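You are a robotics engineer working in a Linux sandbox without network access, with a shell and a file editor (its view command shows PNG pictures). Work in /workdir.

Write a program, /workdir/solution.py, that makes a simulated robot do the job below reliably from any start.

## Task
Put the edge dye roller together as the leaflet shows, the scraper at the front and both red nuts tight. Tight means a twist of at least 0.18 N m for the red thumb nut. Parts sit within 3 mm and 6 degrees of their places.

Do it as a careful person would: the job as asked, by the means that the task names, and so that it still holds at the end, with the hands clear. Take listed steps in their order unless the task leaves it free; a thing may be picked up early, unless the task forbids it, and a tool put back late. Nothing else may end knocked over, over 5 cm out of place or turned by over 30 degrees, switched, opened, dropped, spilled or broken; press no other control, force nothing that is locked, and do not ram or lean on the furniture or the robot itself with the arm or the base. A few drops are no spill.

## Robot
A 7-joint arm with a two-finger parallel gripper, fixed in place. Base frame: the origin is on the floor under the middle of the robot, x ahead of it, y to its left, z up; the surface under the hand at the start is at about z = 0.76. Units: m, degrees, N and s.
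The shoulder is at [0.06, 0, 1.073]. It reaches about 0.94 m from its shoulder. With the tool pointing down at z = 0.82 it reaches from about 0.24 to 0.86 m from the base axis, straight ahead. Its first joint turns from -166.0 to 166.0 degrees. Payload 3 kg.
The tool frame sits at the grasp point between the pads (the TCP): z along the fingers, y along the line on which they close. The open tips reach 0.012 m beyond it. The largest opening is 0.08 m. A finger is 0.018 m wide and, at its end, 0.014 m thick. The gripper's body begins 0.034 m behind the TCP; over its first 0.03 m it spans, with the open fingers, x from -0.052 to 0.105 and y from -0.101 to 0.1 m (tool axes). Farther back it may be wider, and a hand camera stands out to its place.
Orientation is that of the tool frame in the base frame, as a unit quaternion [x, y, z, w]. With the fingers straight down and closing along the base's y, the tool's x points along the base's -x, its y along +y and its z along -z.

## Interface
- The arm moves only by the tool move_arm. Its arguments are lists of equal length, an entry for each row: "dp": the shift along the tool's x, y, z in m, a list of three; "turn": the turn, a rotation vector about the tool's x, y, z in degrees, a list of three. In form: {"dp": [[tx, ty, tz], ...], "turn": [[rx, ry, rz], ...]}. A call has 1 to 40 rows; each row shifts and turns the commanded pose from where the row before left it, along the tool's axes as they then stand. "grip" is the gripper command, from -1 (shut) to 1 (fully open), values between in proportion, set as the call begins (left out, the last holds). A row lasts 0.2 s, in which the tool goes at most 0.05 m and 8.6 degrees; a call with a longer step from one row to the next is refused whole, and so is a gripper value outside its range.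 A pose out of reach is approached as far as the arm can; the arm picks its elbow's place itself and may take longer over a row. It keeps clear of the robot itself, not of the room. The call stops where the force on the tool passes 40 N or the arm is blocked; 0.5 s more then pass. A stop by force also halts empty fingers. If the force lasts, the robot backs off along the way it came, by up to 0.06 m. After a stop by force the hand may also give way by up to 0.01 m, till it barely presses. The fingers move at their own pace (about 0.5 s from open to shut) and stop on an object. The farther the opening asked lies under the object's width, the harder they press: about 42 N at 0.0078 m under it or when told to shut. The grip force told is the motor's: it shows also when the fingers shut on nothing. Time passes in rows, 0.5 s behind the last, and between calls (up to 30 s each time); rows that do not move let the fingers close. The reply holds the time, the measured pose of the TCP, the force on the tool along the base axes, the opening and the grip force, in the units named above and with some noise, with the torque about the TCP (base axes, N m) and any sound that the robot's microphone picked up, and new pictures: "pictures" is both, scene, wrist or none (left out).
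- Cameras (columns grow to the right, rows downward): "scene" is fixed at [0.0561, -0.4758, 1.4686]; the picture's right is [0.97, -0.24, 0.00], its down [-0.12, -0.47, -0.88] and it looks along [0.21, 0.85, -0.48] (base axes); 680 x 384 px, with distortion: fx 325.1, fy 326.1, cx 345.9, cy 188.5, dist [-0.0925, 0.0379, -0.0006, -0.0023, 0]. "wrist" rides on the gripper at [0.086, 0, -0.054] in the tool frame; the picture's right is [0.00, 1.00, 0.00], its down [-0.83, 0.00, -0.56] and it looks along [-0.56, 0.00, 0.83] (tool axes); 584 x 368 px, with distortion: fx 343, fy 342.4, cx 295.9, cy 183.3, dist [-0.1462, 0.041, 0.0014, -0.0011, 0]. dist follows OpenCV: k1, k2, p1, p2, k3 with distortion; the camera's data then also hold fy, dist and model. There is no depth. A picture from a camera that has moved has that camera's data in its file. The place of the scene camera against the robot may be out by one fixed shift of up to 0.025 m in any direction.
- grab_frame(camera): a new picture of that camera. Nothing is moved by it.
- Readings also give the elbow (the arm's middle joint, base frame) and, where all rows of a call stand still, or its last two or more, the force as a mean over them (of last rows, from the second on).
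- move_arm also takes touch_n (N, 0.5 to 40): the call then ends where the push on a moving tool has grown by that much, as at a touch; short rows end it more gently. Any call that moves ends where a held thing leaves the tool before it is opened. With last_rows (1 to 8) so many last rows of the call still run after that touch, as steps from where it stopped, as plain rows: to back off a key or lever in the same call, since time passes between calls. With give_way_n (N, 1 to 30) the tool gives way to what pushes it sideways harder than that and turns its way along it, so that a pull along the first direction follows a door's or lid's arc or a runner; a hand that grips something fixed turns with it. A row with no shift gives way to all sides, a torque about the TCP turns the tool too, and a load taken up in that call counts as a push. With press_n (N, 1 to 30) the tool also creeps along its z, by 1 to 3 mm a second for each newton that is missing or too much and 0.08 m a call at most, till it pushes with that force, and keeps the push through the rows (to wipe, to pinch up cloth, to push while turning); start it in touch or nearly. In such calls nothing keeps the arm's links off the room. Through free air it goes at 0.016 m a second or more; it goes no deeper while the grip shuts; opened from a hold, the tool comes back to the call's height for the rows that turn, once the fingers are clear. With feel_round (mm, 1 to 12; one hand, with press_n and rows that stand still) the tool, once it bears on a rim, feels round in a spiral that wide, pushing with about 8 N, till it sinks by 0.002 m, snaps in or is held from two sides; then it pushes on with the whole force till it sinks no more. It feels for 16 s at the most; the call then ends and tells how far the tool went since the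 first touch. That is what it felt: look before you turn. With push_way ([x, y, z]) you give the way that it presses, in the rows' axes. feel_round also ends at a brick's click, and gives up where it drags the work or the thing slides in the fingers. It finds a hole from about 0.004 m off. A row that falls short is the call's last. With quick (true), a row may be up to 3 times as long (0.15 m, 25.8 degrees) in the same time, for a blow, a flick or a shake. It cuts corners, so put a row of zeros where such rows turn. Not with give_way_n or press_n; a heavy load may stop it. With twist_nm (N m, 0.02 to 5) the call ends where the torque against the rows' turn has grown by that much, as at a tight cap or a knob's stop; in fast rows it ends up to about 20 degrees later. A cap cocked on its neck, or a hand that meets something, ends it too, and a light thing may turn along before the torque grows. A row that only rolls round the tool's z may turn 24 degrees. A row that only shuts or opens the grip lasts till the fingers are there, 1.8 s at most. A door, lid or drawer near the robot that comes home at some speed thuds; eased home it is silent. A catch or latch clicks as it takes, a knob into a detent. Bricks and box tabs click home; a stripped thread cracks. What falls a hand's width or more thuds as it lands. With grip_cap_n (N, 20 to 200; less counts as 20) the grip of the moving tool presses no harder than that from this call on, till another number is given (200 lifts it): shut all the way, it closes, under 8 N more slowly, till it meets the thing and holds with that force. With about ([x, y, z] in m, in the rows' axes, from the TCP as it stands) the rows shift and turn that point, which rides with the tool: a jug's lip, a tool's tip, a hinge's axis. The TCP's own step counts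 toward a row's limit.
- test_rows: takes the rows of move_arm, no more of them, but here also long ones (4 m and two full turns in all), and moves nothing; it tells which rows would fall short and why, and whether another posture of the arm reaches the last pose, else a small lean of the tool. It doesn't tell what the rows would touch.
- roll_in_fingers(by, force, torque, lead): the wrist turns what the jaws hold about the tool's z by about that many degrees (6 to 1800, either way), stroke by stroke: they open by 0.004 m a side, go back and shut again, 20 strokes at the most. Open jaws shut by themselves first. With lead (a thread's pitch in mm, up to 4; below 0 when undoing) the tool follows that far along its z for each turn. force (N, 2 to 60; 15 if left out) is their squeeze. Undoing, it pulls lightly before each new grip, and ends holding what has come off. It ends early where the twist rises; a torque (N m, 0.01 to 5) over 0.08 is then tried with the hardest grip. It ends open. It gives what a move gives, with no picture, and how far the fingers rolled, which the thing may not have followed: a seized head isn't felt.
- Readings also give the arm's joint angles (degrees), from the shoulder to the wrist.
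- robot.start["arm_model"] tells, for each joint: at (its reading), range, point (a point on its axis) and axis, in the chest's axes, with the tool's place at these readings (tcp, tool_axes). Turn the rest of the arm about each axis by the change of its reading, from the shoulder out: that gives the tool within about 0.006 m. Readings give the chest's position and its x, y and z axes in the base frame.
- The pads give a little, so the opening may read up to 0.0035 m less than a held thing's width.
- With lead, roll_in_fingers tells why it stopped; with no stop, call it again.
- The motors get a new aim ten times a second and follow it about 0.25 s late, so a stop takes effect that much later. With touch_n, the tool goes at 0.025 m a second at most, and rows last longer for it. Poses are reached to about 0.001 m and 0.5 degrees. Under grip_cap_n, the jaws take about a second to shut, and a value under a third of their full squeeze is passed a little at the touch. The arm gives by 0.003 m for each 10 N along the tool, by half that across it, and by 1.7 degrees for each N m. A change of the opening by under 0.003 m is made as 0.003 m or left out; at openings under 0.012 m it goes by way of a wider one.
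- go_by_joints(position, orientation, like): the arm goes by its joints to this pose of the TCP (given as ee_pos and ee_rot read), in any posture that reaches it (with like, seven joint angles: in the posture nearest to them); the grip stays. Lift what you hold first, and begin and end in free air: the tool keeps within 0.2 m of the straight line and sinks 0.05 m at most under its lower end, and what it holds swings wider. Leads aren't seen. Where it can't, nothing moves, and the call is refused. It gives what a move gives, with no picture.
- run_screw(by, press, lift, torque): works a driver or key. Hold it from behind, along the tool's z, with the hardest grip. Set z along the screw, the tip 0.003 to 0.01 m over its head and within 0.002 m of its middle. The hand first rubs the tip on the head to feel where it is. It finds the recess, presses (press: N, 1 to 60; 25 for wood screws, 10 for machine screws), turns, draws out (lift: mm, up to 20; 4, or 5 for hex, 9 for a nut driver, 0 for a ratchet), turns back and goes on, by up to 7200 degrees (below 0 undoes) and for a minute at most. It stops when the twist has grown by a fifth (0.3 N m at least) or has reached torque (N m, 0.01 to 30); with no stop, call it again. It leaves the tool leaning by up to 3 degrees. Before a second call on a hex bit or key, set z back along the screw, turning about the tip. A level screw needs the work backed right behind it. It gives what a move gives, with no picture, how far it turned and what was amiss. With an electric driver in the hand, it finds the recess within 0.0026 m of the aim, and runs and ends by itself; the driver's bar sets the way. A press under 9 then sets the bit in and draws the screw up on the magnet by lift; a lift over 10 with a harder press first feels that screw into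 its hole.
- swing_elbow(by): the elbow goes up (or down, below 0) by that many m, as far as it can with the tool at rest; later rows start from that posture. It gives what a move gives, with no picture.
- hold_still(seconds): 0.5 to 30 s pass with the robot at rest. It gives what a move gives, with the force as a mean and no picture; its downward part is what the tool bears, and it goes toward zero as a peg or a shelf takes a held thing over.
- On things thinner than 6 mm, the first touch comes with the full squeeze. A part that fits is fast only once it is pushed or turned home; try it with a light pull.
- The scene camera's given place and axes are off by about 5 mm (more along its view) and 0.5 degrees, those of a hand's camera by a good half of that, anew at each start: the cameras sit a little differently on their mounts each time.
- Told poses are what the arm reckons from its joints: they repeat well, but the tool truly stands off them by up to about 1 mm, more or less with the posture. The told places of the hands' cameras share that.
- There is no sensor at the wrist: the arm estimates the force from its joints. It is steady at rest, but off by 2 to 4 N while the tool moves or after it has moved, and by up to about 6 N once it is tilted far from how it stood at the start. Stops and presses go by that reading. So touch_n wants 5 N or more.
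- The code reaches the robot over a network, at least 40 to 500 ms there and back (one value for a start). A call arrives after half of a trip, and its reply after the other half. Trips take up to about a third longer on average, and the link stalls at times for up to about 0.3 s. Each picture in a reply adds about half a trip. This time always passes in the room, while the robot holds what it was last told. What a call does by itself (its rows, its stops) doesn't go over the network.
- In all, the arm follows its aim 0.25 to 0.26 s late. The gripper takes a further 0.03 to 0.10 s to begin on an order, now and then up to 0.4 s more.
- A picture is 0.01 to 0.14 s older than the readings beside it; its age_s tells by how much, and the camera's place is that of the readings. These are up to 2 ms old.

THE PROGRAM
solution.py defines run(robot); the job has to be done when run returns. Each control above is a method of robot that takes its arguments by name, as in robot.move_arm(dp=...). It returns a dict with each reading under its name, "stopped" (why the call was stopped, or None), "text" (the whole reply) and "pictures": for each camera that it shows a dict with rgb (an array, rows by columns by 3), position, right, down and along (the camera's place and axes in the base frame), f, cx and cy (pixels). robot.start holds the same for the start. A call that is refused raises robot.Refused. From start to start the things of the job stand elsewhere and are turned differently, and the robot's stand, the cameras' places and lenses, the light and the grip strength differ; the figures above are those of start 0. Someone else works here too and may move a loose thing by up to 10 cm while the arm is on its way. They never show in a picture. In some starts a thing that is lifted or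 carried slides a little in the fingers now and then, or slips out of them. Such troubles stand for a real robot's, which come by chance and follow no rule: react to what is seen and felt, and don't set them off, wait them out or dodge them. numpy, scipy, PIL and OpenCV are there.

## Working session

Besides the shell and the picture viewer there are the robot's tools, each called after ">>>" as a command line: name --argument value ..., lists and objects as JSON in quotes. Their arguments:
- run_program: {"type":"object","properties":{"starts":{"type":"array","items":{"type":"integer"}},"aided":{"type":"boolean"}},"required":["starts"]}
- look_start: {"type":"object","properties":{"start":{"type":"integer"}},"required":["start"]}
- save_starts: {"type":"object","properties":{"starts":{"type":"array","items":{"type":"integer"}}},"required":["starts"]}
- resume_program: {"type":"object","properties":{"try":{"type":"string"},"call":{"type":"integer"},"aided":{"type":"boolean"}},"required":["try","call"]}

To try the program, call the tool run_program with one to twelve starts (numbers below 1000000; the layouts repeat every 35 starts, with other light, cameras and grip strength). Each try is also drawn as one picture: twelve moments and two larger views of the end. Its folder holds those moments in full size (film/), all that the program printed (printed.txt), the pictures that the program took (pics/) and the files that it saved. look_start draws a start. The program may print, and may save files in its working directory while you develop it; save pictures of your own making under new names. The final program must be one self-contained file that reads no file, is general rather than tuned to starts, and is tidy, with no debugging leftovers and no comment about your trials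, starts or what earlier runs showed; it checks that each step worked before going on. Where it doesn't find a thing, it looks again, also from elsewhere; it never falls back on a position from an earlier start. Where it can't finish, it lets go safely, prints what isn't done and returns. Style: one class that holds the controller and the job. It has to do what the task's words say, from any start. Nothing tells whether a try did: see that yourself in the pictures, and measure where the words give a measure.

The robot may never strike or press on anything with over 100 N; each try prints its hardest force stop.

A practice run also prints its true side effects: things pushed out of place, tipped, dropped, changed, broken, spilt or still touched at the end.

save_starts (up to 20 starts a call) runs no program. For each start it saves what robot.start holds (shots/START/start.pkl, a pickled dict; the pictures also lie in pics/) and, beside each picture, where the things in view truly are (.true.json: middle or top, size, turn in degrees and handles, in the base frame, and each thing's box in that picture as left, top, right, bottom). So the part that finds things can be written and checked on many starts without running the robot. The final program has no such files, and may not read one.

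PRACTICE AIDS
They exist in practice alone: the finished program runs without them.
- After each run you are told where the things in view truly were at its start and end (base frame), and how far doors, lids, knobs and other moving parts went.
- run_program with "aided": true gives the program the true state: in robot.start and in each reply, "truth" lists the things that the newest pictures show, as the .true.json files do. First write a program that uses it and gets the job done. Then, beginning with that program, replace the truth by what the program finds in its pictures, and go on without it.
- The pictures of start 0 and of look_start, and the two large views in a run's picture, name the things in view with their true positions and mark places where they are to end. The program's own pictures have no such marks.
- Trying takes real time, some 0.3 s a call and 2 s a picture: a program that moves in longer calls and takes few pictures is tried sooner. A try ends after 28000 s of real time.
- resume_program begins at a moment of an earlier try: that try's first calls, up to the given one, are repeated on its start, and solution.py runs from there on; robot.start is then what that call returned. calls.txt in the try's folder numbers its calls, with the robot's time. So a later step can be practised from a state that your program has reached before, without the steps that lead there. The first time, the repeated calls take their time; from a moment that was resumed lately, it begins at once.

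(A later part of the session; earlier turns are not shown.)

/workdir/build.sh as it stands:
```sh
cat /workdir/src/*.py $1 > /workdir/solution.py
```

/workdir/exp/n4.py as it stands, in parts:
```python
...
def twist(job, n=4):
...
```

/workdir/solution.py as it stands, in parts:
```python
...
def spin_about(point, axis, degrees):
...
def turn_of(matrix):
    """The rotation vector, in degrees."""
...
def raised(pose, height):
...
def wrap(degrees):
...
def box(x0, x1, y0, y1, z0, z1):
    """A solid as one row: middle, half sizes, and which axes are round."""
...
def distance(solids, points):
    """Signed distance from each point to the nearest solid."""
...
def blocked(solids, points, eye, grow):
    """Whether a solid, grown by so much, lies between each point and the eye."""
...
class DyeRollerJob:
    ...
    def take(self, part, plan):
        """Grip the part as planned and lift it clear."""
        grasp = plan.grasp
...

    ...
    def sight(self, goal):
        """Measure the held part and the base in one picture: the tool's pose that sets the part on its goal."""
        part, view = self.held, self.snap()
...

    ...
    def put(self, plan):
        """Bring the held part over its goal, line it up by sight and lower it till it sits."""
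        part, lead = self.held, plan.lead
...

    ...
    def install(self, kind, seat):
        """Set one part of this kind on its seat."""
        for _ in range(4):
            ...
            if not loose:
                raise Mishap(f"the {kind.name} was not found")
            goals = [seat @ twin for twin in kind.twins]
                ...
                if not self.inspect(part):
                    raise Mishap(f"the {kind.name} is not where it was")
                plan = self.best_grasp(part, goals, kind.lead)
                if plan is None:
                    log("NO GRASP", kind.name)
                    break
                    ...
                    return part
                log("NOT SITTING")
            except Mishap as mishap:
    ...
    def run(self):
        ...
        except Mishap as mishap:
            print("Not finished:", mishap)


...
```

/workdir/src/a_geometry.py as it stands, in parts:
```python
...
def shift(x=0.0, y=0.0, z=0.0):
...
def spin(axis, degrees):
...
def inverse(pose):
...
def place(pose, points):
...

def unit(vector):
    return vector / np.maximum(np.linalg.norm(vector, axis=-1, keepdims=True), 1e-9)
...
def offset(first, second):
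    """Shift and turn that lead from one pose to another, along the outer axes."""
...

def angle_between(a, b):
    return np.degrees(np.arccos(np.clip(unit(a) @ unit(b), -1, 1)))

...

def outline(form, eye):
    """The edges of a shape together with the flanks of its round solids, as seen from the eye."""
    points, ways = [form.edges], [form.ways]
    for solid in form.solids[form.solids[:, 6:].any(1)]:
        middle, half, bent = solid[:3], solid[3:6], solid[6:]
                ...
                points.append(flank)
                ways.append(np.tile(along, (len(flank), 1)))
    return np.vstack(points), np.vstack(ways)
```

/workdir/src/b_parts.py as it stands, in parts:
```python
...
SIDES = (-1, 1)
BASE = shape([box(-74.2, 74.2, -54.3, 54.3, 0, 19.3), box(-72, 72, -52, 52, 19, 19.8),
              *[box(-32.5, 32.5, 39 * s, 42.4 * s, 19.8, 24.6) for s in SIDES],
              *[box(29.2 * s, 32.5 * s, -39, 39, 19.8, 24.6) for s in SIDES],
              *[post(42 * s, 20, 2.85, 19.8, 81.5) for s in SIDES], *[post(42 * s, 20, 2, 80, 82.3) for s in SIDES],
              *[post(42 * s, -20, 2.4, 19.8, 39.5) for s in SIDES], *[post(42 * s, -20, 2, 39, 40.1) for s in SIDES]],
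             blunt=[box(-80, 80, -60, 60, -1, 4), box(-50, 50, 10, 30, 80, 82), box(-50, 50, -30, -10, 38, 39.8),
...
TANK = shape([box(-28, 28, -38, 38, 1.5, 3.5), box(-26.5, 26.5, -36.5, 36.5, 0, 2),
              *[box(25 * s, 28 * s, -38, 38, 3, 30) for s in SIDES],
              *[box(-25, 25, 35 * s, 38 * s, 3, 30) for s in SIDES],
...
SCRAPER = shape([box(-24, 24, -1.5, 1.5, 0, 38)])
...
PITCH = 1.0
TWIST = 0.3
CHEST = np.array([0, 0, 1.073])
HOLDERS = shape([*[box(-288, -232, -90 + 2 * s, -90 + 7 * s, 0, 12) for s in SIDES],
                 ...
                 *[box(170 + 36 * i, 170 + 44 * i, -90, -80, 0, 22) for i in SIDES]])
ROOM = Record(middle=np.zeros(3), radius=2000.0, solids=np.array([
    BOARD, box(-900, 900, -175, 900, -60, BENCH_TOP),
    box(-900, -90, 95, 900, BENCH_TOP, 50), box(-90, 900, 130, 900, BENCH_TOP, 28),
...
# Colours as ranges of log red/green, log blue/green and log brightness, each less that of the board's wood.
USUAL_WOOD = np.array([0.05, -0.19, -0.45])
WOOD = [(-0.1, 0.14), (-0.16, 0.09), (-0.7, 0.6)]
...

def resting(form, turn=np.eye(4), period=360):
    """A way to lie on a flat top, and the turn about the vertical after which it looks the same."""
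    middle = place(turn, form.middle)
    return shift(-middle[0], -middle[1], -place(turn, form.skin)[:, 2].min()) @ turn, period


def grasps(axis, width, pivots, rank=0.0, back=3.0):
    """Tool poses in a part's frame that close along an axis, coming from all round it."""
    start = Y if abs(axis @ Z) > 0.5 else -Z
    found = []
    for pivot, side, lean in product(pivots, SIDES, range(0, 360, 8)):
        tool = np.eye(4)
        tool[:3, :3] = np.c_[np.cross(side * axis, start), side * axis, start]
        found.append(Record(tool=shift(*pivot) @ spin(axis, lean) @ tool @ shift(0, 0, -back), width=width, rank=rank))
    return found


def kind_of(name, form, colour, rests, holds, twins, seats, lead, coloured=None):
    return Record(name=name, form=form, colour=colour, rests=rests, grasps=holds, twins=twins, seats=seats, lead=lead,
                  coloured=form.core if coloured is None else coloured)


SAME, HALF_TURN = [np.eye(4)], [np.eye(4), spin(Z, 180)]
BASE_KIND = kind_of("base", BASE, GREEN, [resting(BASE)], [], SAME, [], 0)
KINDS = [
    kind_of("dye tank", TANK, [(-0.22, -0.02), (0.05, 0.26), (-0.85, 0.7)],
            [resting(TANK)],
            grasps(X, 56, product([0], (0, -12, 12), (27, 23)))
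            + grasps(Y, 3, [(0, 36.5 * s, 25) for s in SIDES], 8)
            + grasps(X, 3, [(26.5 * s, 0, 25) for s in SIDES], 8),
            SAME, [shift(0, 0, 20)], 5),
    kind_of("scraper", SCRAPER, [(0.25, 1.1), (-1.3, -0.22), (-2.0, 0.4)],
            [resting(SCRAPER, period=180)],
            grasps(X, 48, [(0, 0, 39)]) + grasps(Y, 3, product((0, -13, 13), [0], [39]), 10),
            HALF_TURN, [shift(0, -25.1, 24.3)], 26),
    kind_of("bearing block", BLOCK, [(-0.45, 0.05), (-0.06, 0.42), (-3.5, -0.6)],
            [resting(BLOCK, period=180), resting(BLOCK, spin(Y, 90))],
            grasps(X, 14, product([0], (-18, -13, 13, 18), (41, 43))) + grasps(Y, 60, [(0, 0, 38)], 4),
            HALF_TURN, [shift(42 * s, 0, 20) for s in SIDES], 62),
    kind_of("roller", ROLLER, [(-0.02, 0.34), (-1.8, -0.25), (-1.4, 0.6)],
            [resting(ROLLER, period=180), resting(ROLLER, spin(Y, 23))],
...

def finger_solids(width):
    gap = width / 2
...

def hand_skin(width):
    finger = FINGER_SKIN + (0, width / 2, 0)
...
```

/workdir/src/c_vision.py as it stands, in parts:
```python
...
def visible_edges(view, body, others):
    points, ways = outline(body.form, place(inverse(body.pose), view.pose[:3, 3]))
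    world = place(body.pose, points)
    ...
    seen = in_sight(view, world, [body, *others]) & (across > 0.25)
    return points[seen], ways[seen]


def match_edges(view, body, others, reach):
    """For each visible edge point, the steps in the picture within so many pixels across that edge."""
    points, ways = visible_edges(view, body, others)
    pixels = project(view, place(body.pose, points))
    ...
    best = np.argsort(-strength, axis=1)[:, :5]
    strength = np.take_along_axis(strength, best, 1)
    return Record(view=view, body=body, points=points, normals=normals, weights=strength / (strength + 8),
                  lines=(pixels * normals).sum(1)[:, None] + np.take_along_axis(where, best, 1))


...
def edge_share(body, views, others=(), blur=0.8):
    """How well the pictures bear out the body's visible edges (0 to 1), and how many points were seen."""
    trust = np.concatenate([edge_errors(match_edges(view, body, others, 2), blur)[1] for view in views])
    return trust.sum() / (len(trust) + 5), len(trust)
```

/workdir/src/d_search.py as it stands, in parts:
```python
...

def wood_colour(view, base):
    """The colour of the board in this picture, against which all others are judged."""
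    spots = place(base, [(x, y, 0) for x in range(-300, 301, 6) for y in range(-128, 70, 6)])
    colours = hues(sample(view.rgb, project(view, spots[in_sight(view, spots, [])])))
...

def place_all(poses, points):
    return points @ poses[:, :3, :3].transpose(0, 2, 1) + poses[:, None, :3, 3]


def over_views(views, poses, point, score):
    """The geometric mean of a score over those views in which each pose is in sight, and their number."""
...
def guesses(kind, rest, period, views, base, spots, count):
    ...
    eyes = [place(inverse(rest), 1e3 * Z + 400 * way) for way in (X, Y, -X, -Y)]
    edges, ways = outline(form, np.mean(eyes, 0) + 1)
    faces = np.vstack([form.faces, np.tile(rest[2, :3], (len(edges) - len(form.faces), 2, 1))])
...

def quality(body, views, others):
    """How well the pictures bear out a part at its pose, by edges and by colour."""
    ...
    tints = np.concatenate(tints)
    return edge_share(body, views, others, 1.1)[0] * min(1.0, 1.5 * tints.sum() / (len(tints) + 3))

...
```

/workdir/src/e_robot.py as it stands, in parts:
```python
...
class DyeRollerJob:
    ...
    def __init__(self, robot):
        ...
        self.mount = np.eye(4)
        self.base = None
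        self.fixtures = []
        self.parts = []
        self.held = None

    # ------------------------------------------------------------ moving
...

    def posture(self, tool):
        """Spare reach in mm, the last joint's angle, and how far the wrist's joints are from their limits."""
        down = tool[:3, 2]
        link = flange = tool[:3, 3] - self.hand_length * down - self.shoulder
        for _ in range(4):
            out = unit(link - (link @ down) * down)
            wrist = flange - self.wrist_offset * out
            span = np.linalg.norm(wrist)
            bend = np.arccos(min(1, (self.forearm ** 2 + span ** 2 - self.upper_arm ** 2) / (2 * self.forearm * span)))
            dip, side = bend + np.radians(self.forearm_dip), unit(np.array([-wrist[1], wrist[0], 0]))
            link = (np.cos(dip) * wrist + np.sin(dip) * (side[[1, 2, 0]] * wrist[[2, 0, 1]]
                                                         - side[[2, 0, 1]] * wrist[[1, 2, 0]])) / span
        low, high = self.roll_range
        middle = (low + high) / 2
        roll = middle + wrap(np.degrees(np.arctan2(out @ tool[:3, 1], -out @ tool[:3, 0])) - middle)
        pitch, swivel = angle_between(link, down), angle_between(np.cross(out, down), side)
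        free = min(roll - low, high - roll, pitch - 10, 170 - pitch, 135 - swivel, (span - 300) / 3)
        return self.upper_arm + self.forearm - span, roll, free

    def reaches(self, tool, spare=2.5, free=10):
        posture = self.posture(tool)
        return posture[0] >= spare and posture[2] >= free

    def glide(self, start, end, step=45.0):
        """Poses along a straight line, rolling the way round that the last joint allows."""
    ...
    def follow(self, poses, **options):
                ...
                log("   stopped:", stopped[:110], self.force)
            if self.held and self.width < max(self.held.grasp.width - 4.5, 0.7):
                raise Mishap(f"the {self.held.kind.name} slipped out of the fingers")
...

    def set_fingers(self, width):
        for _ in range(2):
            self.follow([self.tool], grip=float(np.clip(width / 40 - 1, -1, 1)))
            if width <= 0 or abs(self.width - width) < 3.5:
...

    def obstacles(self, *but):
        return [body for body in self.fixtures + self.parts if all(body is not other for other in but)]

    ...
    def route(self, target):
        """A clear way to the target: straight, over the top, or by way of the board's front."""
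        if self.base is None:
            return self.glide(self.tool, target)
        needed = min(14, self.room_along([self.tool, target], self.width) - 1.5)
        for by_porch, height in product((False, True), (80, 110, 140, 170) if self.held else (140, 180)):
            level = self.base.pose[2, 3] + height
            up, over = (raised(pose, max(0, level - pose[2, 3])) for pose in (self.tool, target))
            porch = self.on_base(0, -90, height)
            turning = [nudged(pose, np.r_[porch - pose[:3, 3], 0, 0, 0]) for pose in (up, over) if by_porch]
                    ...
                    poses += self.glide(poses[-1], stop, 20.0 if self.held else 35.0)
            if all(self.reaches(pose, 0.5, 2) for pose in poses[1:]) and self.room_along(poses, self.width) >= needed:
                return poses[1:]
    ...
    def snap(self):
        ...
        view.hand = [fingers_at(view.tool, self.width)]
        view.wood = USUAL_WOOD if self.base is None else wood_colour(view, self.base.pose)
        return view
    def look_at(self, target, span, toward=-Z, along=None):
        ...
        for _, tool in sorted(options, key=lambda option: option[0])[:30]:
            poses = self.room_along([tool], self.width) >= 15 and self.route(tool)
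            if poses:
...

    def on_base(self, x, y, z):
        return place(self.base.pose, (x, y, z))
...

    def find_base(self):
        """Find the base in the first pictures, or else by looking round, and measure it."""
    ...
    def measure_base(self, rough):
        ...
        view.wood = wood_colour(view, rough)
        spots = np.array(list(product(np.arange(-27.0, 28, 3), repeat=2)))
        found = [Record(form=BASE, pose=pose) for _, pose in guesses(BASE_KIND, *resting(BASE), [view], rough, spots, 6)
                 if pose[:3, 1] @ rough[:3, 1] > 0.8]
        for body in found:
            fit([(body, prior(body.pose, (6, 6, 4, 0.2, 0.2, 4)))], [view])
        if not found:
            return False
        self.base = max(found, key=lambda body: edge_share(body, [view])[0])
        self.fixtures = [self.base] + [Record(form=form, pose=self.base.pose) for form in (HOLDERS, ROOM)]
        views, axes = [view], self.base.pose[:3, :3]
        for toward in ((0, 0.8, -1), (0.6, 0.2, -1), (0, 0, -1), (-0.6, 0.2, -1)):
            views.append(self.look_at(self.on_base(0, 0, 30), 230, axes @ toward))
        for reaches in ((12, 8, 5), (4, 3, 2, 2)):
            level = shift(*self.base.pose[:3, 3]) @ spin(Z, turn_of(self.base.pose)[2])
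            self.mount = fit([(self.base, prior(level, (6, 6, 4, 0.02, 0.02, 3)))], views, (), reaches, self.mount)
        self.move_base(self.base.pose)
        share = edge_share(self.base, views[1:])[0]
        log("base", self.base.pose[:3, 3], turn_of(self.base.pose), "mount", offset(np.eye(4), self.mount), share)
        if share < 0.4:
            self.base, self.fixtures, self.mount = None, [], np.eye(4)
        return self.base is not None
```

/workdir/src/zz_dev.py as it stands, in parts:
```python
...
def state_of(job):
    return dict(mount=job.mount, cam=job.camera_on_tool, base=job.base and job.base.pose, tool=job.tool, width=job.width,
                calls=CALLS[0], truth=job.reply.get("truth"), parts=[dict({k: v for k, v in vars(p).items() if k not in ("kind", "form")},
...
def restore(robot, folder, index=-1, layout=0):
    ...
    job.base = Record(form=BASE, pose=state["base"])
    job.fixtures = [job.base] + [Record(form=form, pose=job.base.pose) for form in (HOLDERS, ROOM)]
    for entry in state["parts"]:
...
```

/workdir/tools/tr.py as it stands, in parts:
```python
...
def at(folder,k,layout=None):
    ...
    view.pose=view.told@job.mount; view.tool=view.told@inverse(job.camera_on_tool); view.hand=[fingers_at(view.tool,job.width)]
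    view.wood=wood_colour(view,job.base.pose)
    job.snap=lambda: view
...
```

View /workdir/view/a.png

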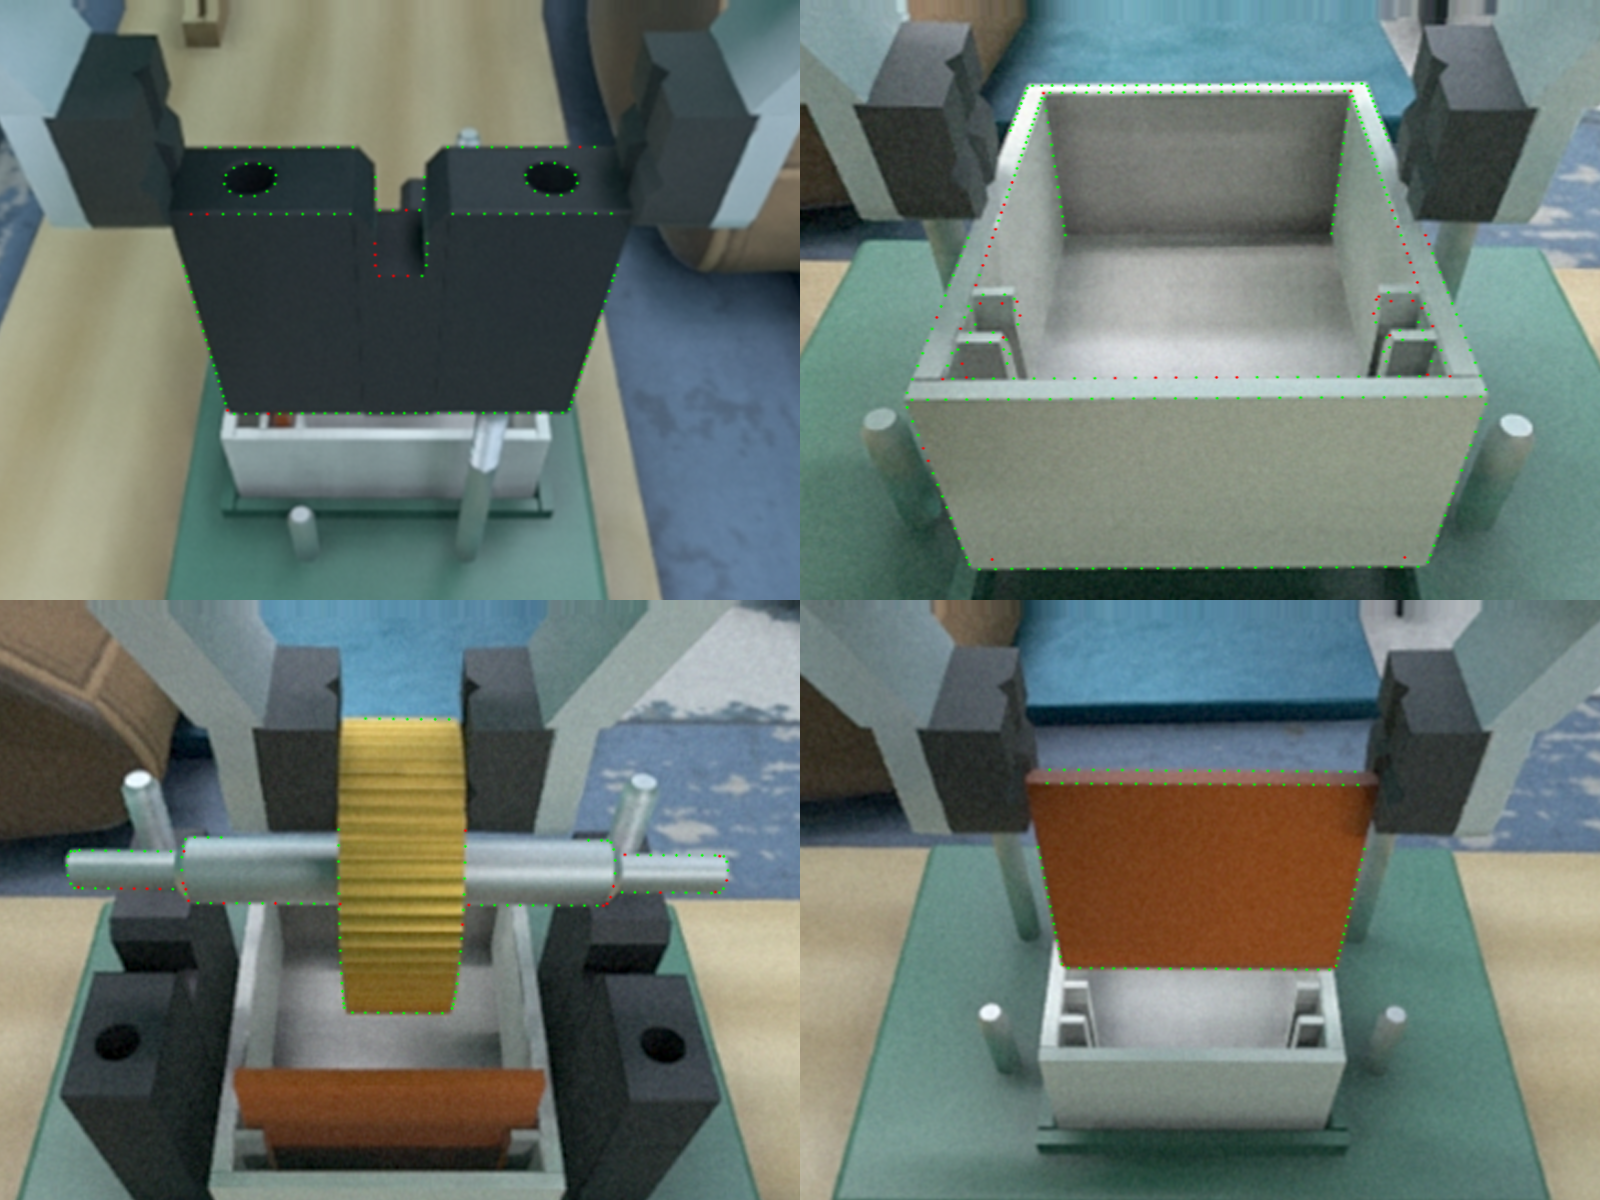

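```bash
cd /workdir/tools && python - <<'EOF'
from dev import *
s=pickle.load(open('/workdir/shots/0/start.pkl','rb'))
for k,v in s['arm_model'].items(): print(k,v)
print([k for k in s])
print(s['text'][-1500:])
EOF
cat det.py; sed -n 1,12p ../runs/019_start7/calls.txt | cut -c1-200
```

```text
at [54.99, -11.36, 0.35, 133.71, 0.08, 57.65, 55.29]
range [[-164.0, 164.0], [-99.0, 99.0], [-164.0, 164.0], [6.0, 174.0], [-164.0, 164.0], [-33.0, 179.0], [-209.0, 119.0]]
point [[0.06, 0.0, 0.0], [0.06, 0.0, 0.0], [0.0243, -0.051, 0.3098], [0.0703, 0.0155, 0.3261], [0.2801, 0.3186, 0.1903], [0.2801, 0.3186, 0.1903], [0.3302, 0.3909, 0.0833]]
axis [[0.0, 0.0, 1.0], [-0.819, 0.5738, 0.0], [-0.1131, -0.1614, 0.9804], [-0.8225, 0.5688, -0.0012], [0.4811, 0.6945, -0.535], [-0.822, 0.5695, 0.0], [0.0, 0.0001, -1.0]]
slides [False, False, False, False, False, False, False]
tcp [0.3302, 0.3909, -0.0167]
tool_axes [[-1.0, 0.0001, 0.0], [0.0001, 1.0, 0.0001], [0.0, 0.0001, -1.0]]
['stopped', 'text', 't', 'ee_pos', 'ee_rot', 'wrist_force', 'torque', 'gripper_width', 'grip_force', 'joint angles', 'elbow', 'chest position', 'chest axes', 'pictures', 'arm_model']
t: 0.0
ee_pos: [0.3301, 0.3909, 1.0563]
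ee_rot: [0.0, 1.0, 0.0, 0.0]
wrist_force: [0.0, 0.0, 0.0]
torque: [0.0, 0.0, 0.0]
gripper_width: 0.08
grip_force: 0.0
joint angles: [55.0, -11.4, 0.4, 133.7, 0.1, 57.7, 55.3]
elbow: [0.07, 0.0161, 1.399]
chest position: [0.0, 0.0, 1.0729]
chest axes: [[1.0, 0.0, 0.0], [0.0, 1.0, 0.0], [0.0, 0.0, 1.0]]
from dev import *
import time
def load(s):
    d=[x for x in glob.glob(f'/workdir/runs/0*_start{s}') if x.split('/')[-1][:3] in ('009','010','011')][0]
    cal=pickle.load(open(d+'/cal.pkl','rb'))
    fs=sorted(glob.glob(d+'/pics/*_wrist.png'))
    V=[]
    for f in fs[-4:]:
        v=make_view(loadpic(f)); v.name=f; v.pose=v.told@cal['mount']; v.hand=[fingers_at(v.told@inverse(cal['cam']),80)]
        v.wood=wood_colour(v,cal['base']); V.append(v)
    return cal['base'],V
NAMES={'dye tank':'tank','scraper':'scraper','bearing block':'block','roller':'roller','fence plate':'plate','thumb nut':'nut'}
SPOTS=np.array(list(product(np.arange(-372,340,3.),np.arange(-171,110,3.))))
if __name__=='__main__':
    for s in map(int,sys.argv[1:]):
        base,V=load(s); tb,T=truth(s)
        B=Record(form=BASE,pose=base)
        for kind in KINDS:
          t=time.time(); R=[]
          for r,(rest,period) in enumerate(kind.rests):
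            G=guesses(kind,rest,period,V,base,SPOTS,6)
            for sc,g in G:
                if sc<0.35*G[0][0]: continue
                b=Record(form=kind.form,kind=kind,pose=g)
                fit([(b,prior(g,(4,4,2,2,2,4)))],V,[B],(5,3,2))
                d=[np.linalg.norm(place(inverse(base)@b.pose,kind.form.middle)[:2]-place(inverse(tb)@t_.pose,kind.form.middle)[:2]) for t_ in T if t_.name==NAMES[kind.name]]
                k=int(np.argmin(d)); t_=[t_ for t_ in T if t_.name==NAMES[kind.name]][k]
                yaw=angle_between(b.pose[:3,0]*(1,1,0),t_.pose[:3,0])
                R.append((quality(b,V,[B]),sc,r,k,min(d),yaw))
          R.sort(reverse=True)
          print(s,kind.name.ljust(14),' | '.join('q%.2f s%.2f r%d #%d d%.1f y%d'%r for r in R[:4]),round(time.time()-t,1))
1 3.6 s move_arm
2 4.6 s move_arm
3 7.4 s move_arm
4 8.3 s move_arm
5 11.3 s move_arm
6 12.3 s move_arm
7 14.8 s move_arm
8 15.8 s move_arm
9 21.7 s move_arm
10 22.7 s move_arm
11 26.4 s move_arm
12 27.4 s move_arm
```

```bash
cd /workdir && for s in 6 9 10 13; do echo "== $s"; grep -E "stroke|  nut|torque grew" runs/019_start$s/log.txt | cut -c1-130 | awk '/stroke 0 |stroke -?[0-9]+ [0-9]+$/{print; next} {buf[n++]=$0} /torque grew/{for(i=n-4;i<n;i++) if(i>=0 && !(i in done)){print buf[i]; done[i]=1}; flag=1; next} flag{print; done[n-1]=1; flag=0}' | grep -v "stopped"; done | cut -c1-120
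```

```text
== 6
[c205 p70] stroke 0 31
[c271 p81]   nut 0.58 [-42.02  20.64   2.19]
[c276 p81] stroke 176.33 26.6 [-1.7 -3.4  0.7] [-3.1 -2.8  0.2] 0.06 0.1
[c279 p82]   nut 0.58 [-42.02  20.66   1.71]
[c282 p82] stroke 26.44 26.6 [-2.4 -4.2  1. ] [-0.2 -0.9  3.2] -0.07 0.19
[c293 p84]   nut 0.57 [-42.04  20.65   1.11]
[c299 p84] stroke 177.47 27.0 [-1.1 -2.9  0.7] [ 2.2 -1.7  1.4] -0.12 -0.02
[c302 p85]   nut 0.58 [-42.05  20.59   0.58]
[c307 p85] stroke 69.36 26.6 [-0.2 -3.   3.5] [0.9 0.  1.6] 0.03 -0.22
[c310 p86]   nut 0.58 [-42.1   20.53   0.5 ]
[c312 p86] stroke 7.38 26.6 [0.  0.9 0.9] [ 0.1 -0.1  1.4] -0.05 -0.15
[c356 p100] stroke 0 31
[c444 p113]   nut 0.56 [42.25 19.51  0.45]
[c449 p113] stroke 177.0 27.4 [-1.9 -2.5  3.1] [ 2.3 -0.9  2.2] -0.1 -0.06
[c452 p114]   nut 0.55 [42.15 19.49 -0.03]
[c454 p114] stroke 48.0 27.4 [-1.5 -3.7  1.9] [-0.5 -1.5  1.3] -0.03 0.07
[c457 p115]   nut 0.55 [42.22 19.49 -0.16]
[c462 p115] stroke 17.84 26.6 [-5.  -0.8  2.3] [-2.2 -2.4  3.3] -0.03 -0.05
== 9
[c220 p70] stroke 0 31
[c312 p83]   nut 0.57 [-42.12  20.94   0.69]
[c316 p83] stroke 177.36 26.5 [ 0.4  2.4 -1.1] [-0.7  3.4 -1.1] 0.03 -0.01
[c319 p84]   nut 0.59 [-41.86  20.58   0.63]
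[c323 p84] stroke 77.91 26.5 [0.7 1.2 0.9] [-0.9  1.2 -0.9] 0.22 0.01
[c326 p85]   nut 0.57 [-41.85  20.45   0.52]
[c329 p85] stroke 17.16 26.5 [-0.1 -2.   0.6] [-1.9 -1.7  0.2] 0.06 -0.18
[c355 p93] stroke 0 31
[c440 p106]   nut 0.57 [42.14 19.54  0.4 ]
[c443 p106] stroke 176.77 26.5 [-0.9  1.1 -0.2] [-1.6  3.7 -0.5] 0.15 0.08
[c446 p107]   nut 0.53 [41.9  19.46 -0.17]
[c451 p107] stroke 63.87 26.5 [-1.7 -0.2 -1.2] [ 0.4 -0.5 -0.4] 0.03 0.07
[c454 p108]   nut 0.56 [42.16 19.51 -0.24]
[c459 p108] stroke 8.72 26.5 [-0.7 -2.   0.2] [-0.6  0.5  0. ] 0.08 0.05
== 10
[c225 p76] stroke 0 31
[c307 p89]   nut 0.59 [-42.05  20.24   0.95]
[c313 p89] stroke 176.9 27.0 [ 0.4  1.2 -0.3] [ 0.3  2.4 -0.5] 0.12 0.01
[c316 p90]   nut 0.59 [-42.15  20.16   0.37]
[c318 p90] stroke 59.41 26.7 [ 0.5  2.3 -1. ] [0.6 0.8 0.1] 0.06 -0.02
[c321 p91]   nut 0.57 [-42.21  20.14   0.22]
[c326 p91] stroke 19.53 26.5 [ 1.   1.9 -0.6] [ 0.2 -2.6 -0.4] 0.09 -0.16
[c353 p99] stroke 0 31
[c437 p112]   nut 0.59 [42.66 20.34  1.7 ]
[c439 p112] stroke 176.22 27.0 [ 1.7  2.1 -0.9] [-0.2  3.1 -0.7] -0.01 0.14
[c442 p113]   nut 0.59 [42.69 20.39  1.23]
[c447 p113] stroke 71.22 27.0 [0.2 1.8 0.2] [ 0.9  0.2 -0.3] 0.09 -0.18
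[c450 p114]   nut 0.59 [42.66 20.4   1.12]
[c453 p114] stroke 2.75 26.7 [ 3.9  2.2 -0.2] [1.  1.8 0.7] 0.16 -0.05
== 13
[c224 p72] stroke 0 31
[c316 p85]   nut 0.54 [-42.23  20.85   0.96]
[c322 p85] stroke 177.36 26.5 [-0.7  0.3 -1.5] [ 4.8  0.8 -0.9] 0.12 0.13
[c325 p86]   nut 0.55 [-42.3   20.8    0.41]
[c330 p86] stroke 39.26 26.5 [ 1.7  0.  -1.7] [ 0.  -1.2 -0.4] 0.02 0.15
[c333 p87]   nut 0.54 [-42.31  20.74   0.18]
[c335 p87] stroke 17.86 26.5 [-2.5 -2.1 -1.5] [-2.1 -2.7  0.2] 0.07 -0.03
[c362 p95] stroke 0 31
[c454 p108]   nut 0.49 [42.25 19.44  0.66]
[c459 p108] stroke 176.87 26.5 [-1.1 -0.2 -1.5] [ 5.5  0.7 -0.4] 0.06 0.16
[c462 p109]   nut 0.5 [42.11 19.4   0.14]
[c467 p109] stroke 63.74 26.5 [-2.2 -2.4 -0.7] [-3.  -1.5  1.2] 0.09 0.1
[c470 p110]   nut 0.52 [42.09 19.4  -0.03]
[c475 p110] stroke 1.51 26.5 [-0.9 -0.3 -1.6] [-0.2  0.7 -1.6] 0.08 -0.09
```

```bash
cd /workdir && cp -r src src_old2
python - <<'EOF'
p='/workdir/src/a_geometry.py'; s=open(p).read()
s=s.replace('''def angle_between(a, b):
    return np.degrees(np.arccos(np.clip(unit(a) @ unit(b), -1, 1)))''','''def levelled(pose):
    return shift(*pose[:3, 3]) @ spin(Z, np.degrees(np.arctan2(pose[1, 0], pose[0, 0])))


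def dot(a, b):
    return (a * b).sum(-1)


def angle_between(a, b):
    return np.degrees(np.arccos(np.clip(dot(unit(a), unit(b)), -1, 1)))''')
s=s.replace('''def unit(vector):''','''def place_all(poses, points):
    return points @ poses[:, :3, :3].transpose(0, 2, 1) + poses[:, None, :3, 3]


def unit(vector):''')
s=s.replace('''def outline(form, eye):
    """The edges of a shape together with the flanks of its round solids, as seen from the eye."""
    points, ways = [form.edges], [form.ways]''','''def outline(form, eye):
    """The edges of a shape and the flanks of its round solids: points, directions, and faces turned to the eye."""
    points, ways = [form.edges], [form.ways]
    facing = (dot(form.faces, (eye - form.edges)[:, None]) > 0).sum(1)''')
s=s.replace('''                ways.append(np.tile(along, (len(flank), 1)))
    return np.vstack(points), np.vstack(ways)''','''                ways.append(np.tile(along, (len(flank), 1)))
                facing = np.r_[facing, np.ones(len(flank))]
    return np.vstack(points), np.vstack(ways), facing''')
open(p,'w').write(s)

p='/workdir/src/c_vision.py'; s=open(p).read()
s=s.replace('''    points, ways = outline(body.form, place(inverse(body.pose), view.pose[:3, 3]))''','''    points, ways, facing = outline(body.form, place(inverse(body.pose), view.pose[:3, 3]))''')
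s=s.replace('''    return points[seen], ways[seen]
''','''    return points[seen], ways[seen], facing[seen] == 2
''')
s=s.replace('''    points, ways = visible_edges(view, body, others)''','''    points, ways, crease = visible_edges(view, body, others)''')
s=s.replace('''    strength = np.take_along_axis(strength, best, 1)
    return Record(view=view, body=body, points=points, normals=normals, weights=strength / (strength + 8),''','''    strength = np.take_along_axis(strength, best, 1)
    hue_step = np.take_along_axis(np.log(profile[:, 4:] / profile[:, :-4]).std(2), best, 1) * crease[:, None]
    weights = strength / (strength + 8) * np.exp(-np.square(hue_step / HUE))
    return Record(view=view, body=body, points=points, normals=normals, weights=weights,''')
s=s.replace('def match_edges','HUE = 0.045\n\n\ndef match_edges')
open(p,'w').write(s)
EOF
cat > tools/t6.py <<'EOF'
import tr
from tr import *
import dev
def run(f,ks):
    for k in ks:
        job,view=at(f,k); part=job.held
        ref=restore(Record(start=None),f,ks[0]-1,int(f.split('start')[1])%35).held.in_hand
        others=[job.base]+[o for o in job.parts if o is not part]
        out=[]
        for hue in (9,.06,.04,.025):
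            dev.HUE=hue
            T=[]
            for ahead,down,tip in product((0,-3,3),(0,3,-3),(0,-5,5)):
                b=Record(form=part.form,pose=view.tool@shift(ahead,0,down)@spin(Y,tip)@ref)
                fit([(b,prior(b.pose,(3,1.5,3,1,4,1),view.tool))],[view],others,(8,5,3,2,2))
                T.append((edge_share(b,[view],others)[0],offset(ref,inverse(view.tool)@b.pose)))
            b=max(T,key=lambda t:t[0]); r=[t for t in T if np.linalg.norm(t[1]-b[1])>2.5]
            out.append('%.2f/%.2f %s'%(b[0],max([t[0] for t in r]+[0]),b[1][[0,2,4]]))
        print(f,k,part.kind.name,' | '.join(out))
run('019_start11',[23,24,25,26,27]); run('019_start9',[22,24,25]); run('019_start5',[22,24,25]); run('018_start0',[14]);run('018_start0',[33]);run('018_start0',[52]);run('018_start0',[60]);run('018_start0',[68])
EOF
cd tools && sed -i 's/edges, ways = outline(form, np.mean(eyes, 0) + 1)/edges, ways, _ = outline(form, np.mean(eyes, 0) + 1)/' ../src/d_search.py && python t6.py
```

```text
019_start11 23 scraper 0.63/0.59 [-0.5   0.13 -1.87] | 0.62/0.58 [-0.53  0.16 -1.86] | 0.61/0.57 [-0.53  0.16 -1.85] | 0.60/0.56 [-0.49  0.13 -1.87]
019_start11 24 scraper 0.65/0.56 [-0.29  0.31 -1.15] | 0.64/0.54 [-0.19  0.2  -1.23] | 0.63/0.53 [-0.31  0.33 -1.12] | 0.61/0.53 [-0.3   0.34 -1.08]
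019_start11 25 scraper 0.58/0.51 [-0.46  0.06 -1.88] | 0.58/0.43 [-0.46  0.06 -1.88] | 0.58/0.43 [-0.46  0.06 -1.87] | 0.57/0.43 [-0.46  0.06 -1.88]
019_start11 26 scraper 0.63/0.61 [-0.63  0.19 -2.14] | 0.63/0.58 [-0.61  0.16 -2.18] | 0.62/0.57 [-0.61  0.16 -2.19] | 0.61/0.55 [-0.59  0.15 -2.17]
019_start11 27 scraper 0.59/0.51 [-1.05  0.63 -1.86] | 0.58/0.48 [-0.9   0.47 -1.97] | 0.57/0.48 [-0.9   0.47 -1.99] | 0.56/0.45 [-0.94  0.51 -2.02]
019_start9 22 scraper 0.64/0.62 [-0.04  0.04  0.07] | 0.62/0.59 [-0.04  0.04  0.09] | 0.59/0.58 [-0.05  0.05  0.1 ] | 0.57/0.56 [-0.02  0.01  0.08]
019_start9 24 scraper 0.70/0.65 [ 0.72 -0.91  3.64] | 0.63/0.60 [-0.16 -0.01 -0.16] | 0.61/0.59 [-0.1  -0.07 -0.22] | 0.58/0.54 [-0.13 -0.03 -0.2 ]
019_start9 25 scraper 0.62/0.55 [-0.17  0.02 -0.05] | 0.59/0.54 [-0.16  0.   -0.08] | 0.57/0.53 [-0.14 -0.02 -0.11] | 0.53/0.50 [-0.13 -0.04 -0.17]
019_start5 22 scraper 0.67/0.52 [-0.07 -0.06 -0.27] | 0.62/0.59 [-0.01 -0.08 -0.18] | 0.58/0.54 [-0.03 -0.09 -0.23] | 0.56/0.53 [-0.03 -0.08 -0.22]
019_start5 24 scraper 0.71/0.69 [ 0.77 -0.65  3.52] | 0.64/0.61 [-0.04  0.2  -0.03] | 0.60/0.57 [-0.04  0.2  -0.07] | 0.58/0.55 [-0.    0.14 -0.14]
019_start5 25 scraper 0.64/0.54 [0.24 0.08 0.12] | 0.55/0.53 [0.2  0.11 0.15] | 0.52/0.48 [ 2.84 -2.7   8.25] | 0.50/0.45 [ 2.8  -2.66  8.26]
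018_start0 14 dye tank 0.62/0.42 [-0.05 -0.06 -0.08] | 0.62/0.42 [-0.03 -0.03 -0.04] | 0.62/0.41 [-0.05 -0.05 -0.08] | 0.61/0.41 [-0.05 -0.05 -0.08]
018_start0 33 bearing block 0.71/0.50 [-0.03  0.01 -0.03] | 0.71/0.49 [-0.02 -0.01 -0.04] | 0.70/0.49 [-0.05  0.01 -0.05] | 0.69/0.49 [-0.05  0.01 -0.05]
018_start0 52 roller 0.63/0.62 [ 0.02 -0.01 -0.  ] | 0.63/0.62 [ 0.02 -0.01 -0.  ] | 0.63/0.62 [ 0.02 -0.01 -0.  ] | 0.63/0.62 [ 0.02 -0.01 -0.  ]
018_start0 60 fence plate 0.67/0.49 [-0.    0.04  0.1 ] | 0.65/0.43 [0.02 0.   0.01] | 0.63/0.43 [ 0.06 -0.02 -0.03] | 0.57/0.46 [ 0.1  -0.05 -0.08]
018_start0 68 thumb nut 0.60/0.29 [ 0.03 -0.    0.07] | 0.52/0.25 [ 0.03 -0.05 -0.04] | 0.47/0.21 [-0.02 -0.03 -0.06] | 0.43/0.21 [ 0.04 -0.07 -0.08]
```

```bash
cd /workdir && python - <<'EOF'
p='/workdir/src/c_vision.py'; s=open(p).read()
s=s.replace('HUE = 0.045\n\n\ndef match_edges','def match_edges').replace('hue_step / HUE','hue_step / 0.08')
s=s.replace('''    return Record(view=view, body=body, points=points, normals=normals, weights=weights,''','''    return Record(view=view, body=body, points=points, normals=normals, weights=weights, worth=1 - 0.5 * crease,''')
s=s.replace('''    """How well the pictures bear out the body's visible edges (0 to 1), and how many points were seen."""
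    trust = np.concatenate([edge_errors(match_edges(view, body, others, 2), blur)[1] for view in views])
    return trust.sum() / (len(trust) + 5), len(trust)''','''    """How well the pictures bear out the body's visible edges, from 0 to 1."""
    matches = [match_edges(view, body, others, 2) for view in views]
    found = sum(edge_errors(match, blur)[1] @ match.worth for match in matches)
    return found / (sum(match.worth.sum() for match in matches) + 5)


def best_fit(form, starts, sigmas, views, others, axes=np.eye(3), reaches=(8, 5, 3, 2, 2)):
    """Fit a shape from each start, given as a pose and a handicap: the best result's edge share and pose."""
    trials = []
    for pose, handicap in starts:
        body = Record(form=form, pose=pose)
        fit([(body, prior(pose, sigmas, axes))], views, others, reaches)
        share = edge_share(body, views, others)
        trials.append((share - handicap, share, body.pose))
    return max(trials, key=lambda trial: trial[0])[1:]''')
s=s.replace('''def wood_colour(view, base):
    """The colour of the board in this picture, against which all others are judged."""
    spots = place(base,''','''def wood_colour(view, board):
    """The colour of the board in this picture, against which all others are judged."""
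    spots = place(board,''')
s=s.rstrip('\n')+'\n\n\n'
open(p,'w').write(s)

p='/workdir/src/b_parts.py'; s=open(p).read()
a=s.index('def resting('); b=s.index('def finger_solids(')
s=s[:a]+'''def resting(form, turn=np.eye(4), period=360):
    """A way to lie on a flat top, and the turn about the vertical after which it looks the same."""
    middle = place(turn, form.middle)
    return shift(-middle[0], -middle[1], -place(turn, form.skin)[:, 2].min()) @ turn, period


def grasps(form, axis, width, pivots, rank=0.0, step=2.0):
    """Tool poses in a part's frame that close along an axis, from all round it and to all depths.

    The deeper and the more centrally the pads hold the part, the lower is a grasp's cost."""
    start = Y if abs(axis @ Z) > 0.5 else -Z
    frame = np.eye(4)
    frame[:3, :3] = np.c_[np.cross(axis, start), axis, start]
    leans = np.array([spin(axis, lean) @ frame for lean in range(0, 360, 6)])
    backs = np.array([shift(0, 0, -back) for back in np.arange(-10, 21, step)])
    tools = np.concatenate([(shift(*pivot) @ leans[:, None] @ backs).reshape(-1, 4, 4) for pivot in pivots])
    pad = np.array(list(product(np.arange(-8.5, 9, 1.7), [width / 2 - 1.2], np.arange(-9.5, 12, 1.5))))
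    holds = np.all([distance(form.solids, place_all(tools, pad * (1, s, 1)).reshape(-1, 3)) < 0 for s in SIDES], 0)
    holds = holds.reshape(len(tools), -1)
    area, depth = 2.5 * holds.sum(1), (holds * (12 - pad[:, 2])).max(1)
    askew = np.linalg.norm(np.cross(form.middle - tools[:, :3, 3], tools[:, :3, 2]), axis=1)
    costs = rank + 150 / (depth + 3) + 150 / (area + 3) + 0.12 * askew
    return [Record(tool=tool @ half, width=width, cost=cost)
            for tool, cost in zip(tools[area > 0], costs[area > 0]) for half in HALF_TURN]


def kind_of(name, form, colour, rests, holds, twins, seats, lead, slides_home=0.0, coloured=None):
    """A kind of part: lead is how high over its seat it first meets the others, and it may be let go slides_home short."""
    return Record(name=name, form=form, colour=colour, rests=rests, twins=twins, seats=seats, lead=lead,
                  slides_home=slides_home, coloured=form.core if coloured is None else coloured, grasps=holds,
                  tools=np.array([grasp.tool for grasp in holds]), costs=np.array([grasp.cost for grasp in holds]))


SAME, HALF_TURN = [np.eye(4)], [np.eye(4), spin(Z, 180)]
BASE_KIND = kind_of("base", BASE, GREEN, [resting(BASE)], [], SAME, [], 0)
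KINDS = [
    kind_of("dye tank", TANK, [(-0.22, -0.02), (0.05, 0.26), (-0.85, 0.7)],
            [resting(TANK), resting(TANK, spin(X, 90))],
            grasps(TANK, X, 56, product([0], (0, -12, 12), [18]))
            + grasps(TANK, Y, 76, [(0, 0, 18)], 8)
            + grasps(TANK, Y, 3, [(0, 36.5, 18), (0, -36.5, 18)], 4)
            + grasps(TANK, X, 3, [(26.5 * s, 0, 18) for s in SIDES], 4),
            SAME, [shift(0, 0, 20)], 5),
    kind_of("scraper", SCRAPER, [(0.25, 1.1), (-1.3, 0.0), (-2.0, 0.4)],
            [resting(SCRAPER, period=180), resting(SCRAPER, spin(X, 90), 180)],
            grasps(SCRAPER, X, 48, product([0], [0], (8, 19, 30)), step=1.0)
            + grasps(SCRAPER, Y, 3, product((0, -13, 13), [0], [30]), 10),
            [half @ spin_about((0, 0, 19), X, a) for half in HALF_TURN for a in (0, 180)], [shift(0, -25.1, 24.3)], 26, 9),
    kind_of("bearing block", BLOCK, [(-0.45, 0.05), (-0.06, 0.42), (-3.5, -0.6)],
            [resting(BLOCK, period=180), resting(BLOCK, spin(Y, 90))],
            grasps(BLOCK, X, 14, product([0], (-16, 0, 16), [30])) + grasps(BLOCK, Y, 60, product([0], [0], (16, 30))),
            HALF_TURN, [shift(42 * s, 0, 20) for s in SIDES], 62),
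    kind_of("roller", ROLLER, [(-0.02, 0.34), (-1.8, -0.25), (-1.4, 0.6)],
            [resting(ROLLER, period=180), resting(ROLLER, spin(Y, 23))],
            grasps(ROLLER, X, 16, [(0, 0, 0)], step=1.0),
            [half @ spin(X, a) for half in HALF_TURN for a in range(0, 360, 6)], [shift(0, 0, 56)], 11,
            coloured=ROLLER.core[np.hypot(*ROLLER.core[:, 1:].T) > 12]),
    kind_of("fence plate", PLATE, [(-0.25, -0.02), (0.09, 0.33), (-0.3, 1.0)],
            [resting(PLATE)],
            grasps(PLATE, Y, 60, product((14, 18, 22), [0], [8]), step=1.0)
            + grasps(PLATE, X, 11, product([17.9], (0, -14, 14), [10]), 3),
            SAME, [shift(0, 0, 64)], 18),
    kind_of("thumb nut", NUT, [(0.33, 1.6), (-0.2, 0.45), (-2.2, 0.5)],
            [resting(NUT, period=1), resting(NUT, spin(X, 90))],
            [grasp for a in range(0, 180, 20) for grasp in grasps(NUT, spin(Z, a)[:3, 0], 27.6, [(0, 0, 19.5)], step=3.0)],
            [spin(Z, a) for a in range(0, 360, 20)], [shift(42 * s, 20, PLATE_TOP + THREAD) for s in SIDES], 8.5)]
THUMB_NUT = KINDS[-1]


'''+s[b:]
s=s.replace('''def hand_skin(width):''','''HAND_CORNERS = np.array([*product((-9, 9), (-16, 16), [12]), *product((-32, 32), (-102, 102), [-34]),
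                         *product([-50], (-102, 102), [-48]), (106, 0, -34)])


def hand_skin(width):''')
s=s.replace('''    BOARD, box(-900, 900, -175, 900, -60, BENCH_TOP),''','''    box(-310, 310, -135, 75, -20, -3), box(-900, 900, -175, 900, -60, BENCH_TOP - 3),''')
s=s.replace('''ROOM = Record(''','''# The tops of board and bench are set 3 mm low here, since the fingertips may go down till they touch them.
ROOM = Record(''')
s=s.replace('TWIST = 0.3\n','TWIST = 0.22\nNUT_GRIP = 30\n')
open(p,'w').write(s)

p='/workdir/src/d_search.py'; s=open(p).read()
a=s.index('def place_all('); b=s.index('def quality(')
s=s[:a]+'''def over_views(views, poses, point, others, score):
    """The geometric mean of a score over those views in which each pose is in sight, less where these are few."""
    total, count = np.ones(len(poses)), np.zeros(len(poses))
    for k, view in enumerate(views):
        seen = in_sight(view, place_all(poses, point[None])[:, 0], others)
        if seen.any():
            total[seen] *= np.maximum(score(k, view, poses[seen]), 0.01)
            count[seen] += 1
    return total ** (1 / np.maximum(count, 1)) * (count + 0.2) / (count + 0.5) * (count > 0)


class_free_marker
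'''+s[b:]
s=s.replace('class_free_marker\n','''def scorers(kind, views, others):
    """Two ways to score poses of a kind of part: by its colour, and by its outline as well."""
    form = kind.form
    colours = [colour_map(view, kind.colour) for view in views]
    grains = [grain_map(view) for view in views]
    ring = np.array([(np.cos(a), np.sin(a)) for a in np.arange(0, 6.28, np.pi / 6)])

    def by_colour(poses, inside=thinned(kind.coloured, 24)):
        return over_views(views, poses, form.middle, others,
                          lambda k, view, some: sample(colours[k], project(view, place_all(some, inside))).mean(1))

    def by_outline(poses):
        eyes = [place(inverse(poses[0]), poses[0, :3, 3] + 1e3 * Z + 400 * way) for way in (X, Y, -X, -Y)]
        edges, ways, _ = outline(form, np.mean(eyes, 0) + 1)
        faces = np.vstack([form.faces, np.tile(poses[0, 2, :3], (len(edges) - len(form.faces), 2, 1))])
        picked = thinned(np.arange(len(edges)), 160)
        picked = picked[~np.all([blocked(form.solids, edges[picked], eye, -0.25) for eye in eyes], 0)][:80]
        edges, ways, faces = edges[picked], ways[picked], faces[picked]

        def score(k, view, some):
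            toward = np.einsum("nji,nj->ni", some[:, :3, :3], view.pose[:3, 3] - some[:, :3, 3]) - form.middle
            facing = (np.einsum("mfi,ni->nmf", faces, toward) > 0).any(2)
            pixels = project(view, place_all(some, edges))
            u, v = unit(project(view, place_all(some, edges + ways)) - pixels).transpose(2, 0, 1)
            match = dot(sample(grains[k], pixels), np.dstack([u * u - v * v, 2 * u * v]))
            around = np.take_along_axis(pixels, (pixels @ ring.T).argmax(1)[..., None], 1) + 5 * ring
            return dot(match, facing) / (facing.sum(1) + 1) * (1 - sample(colours[k], around).mean(1))

        return over_views(views, poses, form.middle, others, score)

    return by_colour, by_outline


def likeliest(form, batches, by_colour, by_outline, count, per_place):
    """The best poses out of batches that each share one orientation, none too like a better one."""
    found = []
    for poses in batches:
        tint = by_colour(poses)
        good = np.argsort(-tint)[:max(60, 40000 // per_place ** 4)]
        poses, tint = poses[good[tint[good] > 0.25]], tint[good[tint[good] > 0.25]]
        if len(poses):
            score = tint * by_outline(poses)
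            found += [(score[i], poses[i]) for i in np.argsort(-score)[:max(2, 600 // per_place ** 2)]]
    best = []
    for score, pose in sorted(found, key=lambda entry: -entry[0]):
        if len(best) == count or score < max(0.015, 0.35 * best[0][0] if best else 0):
            break
        rivals = [other for _, other in best if np.linalg.norm(place(pose, form.middle) - place(other, form.middle)) < 20]
        if len(rivals) < per_place and all(np.linalg.norm(offset(pose, other)[3:]) > 80 / per_place for other in rivals):
            best.append((score, pose))
    return [pose for _, pose in best]


def lying_guesses(kind, rest, period, views, board, spots):
    """The likeliest poses of a part that rests in one way somewhere on the spots."""
    by_colour, by_outline = scorers(kind, views, [])
    spots = spots[by_colour(board @ lying_poses(kind.form, rest, spots)) > 0.08]
    batches = (board @ lying_poses(kind.form, spin(Z, yaw) @ rest, spots) for yaw in np.arange(0, period, 7.5))
    return likeliest(kind.form, batches, by_colour, by_outline, 6, 2) if len(spots) else []


def tumbled_guesses(kind, views, board, spots, others):
    """The likeliest poses of a part that may lie in any way, on anything, where its colour shows most."""
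    by_colour, by_outline = scorers(kind, views, others)
    middle = kind.form.middle
    points = place(board, [(x, y, z) for x, y in spots[::2] for z in range(-6, 100, 4)])
    for body in others:
        points = points[distance(body.form.solids, place(inverse(body.pose), points[::1])) > 1] if False else points
    poses = np.tile(shift(*-middle), (len(points), 1, 1))
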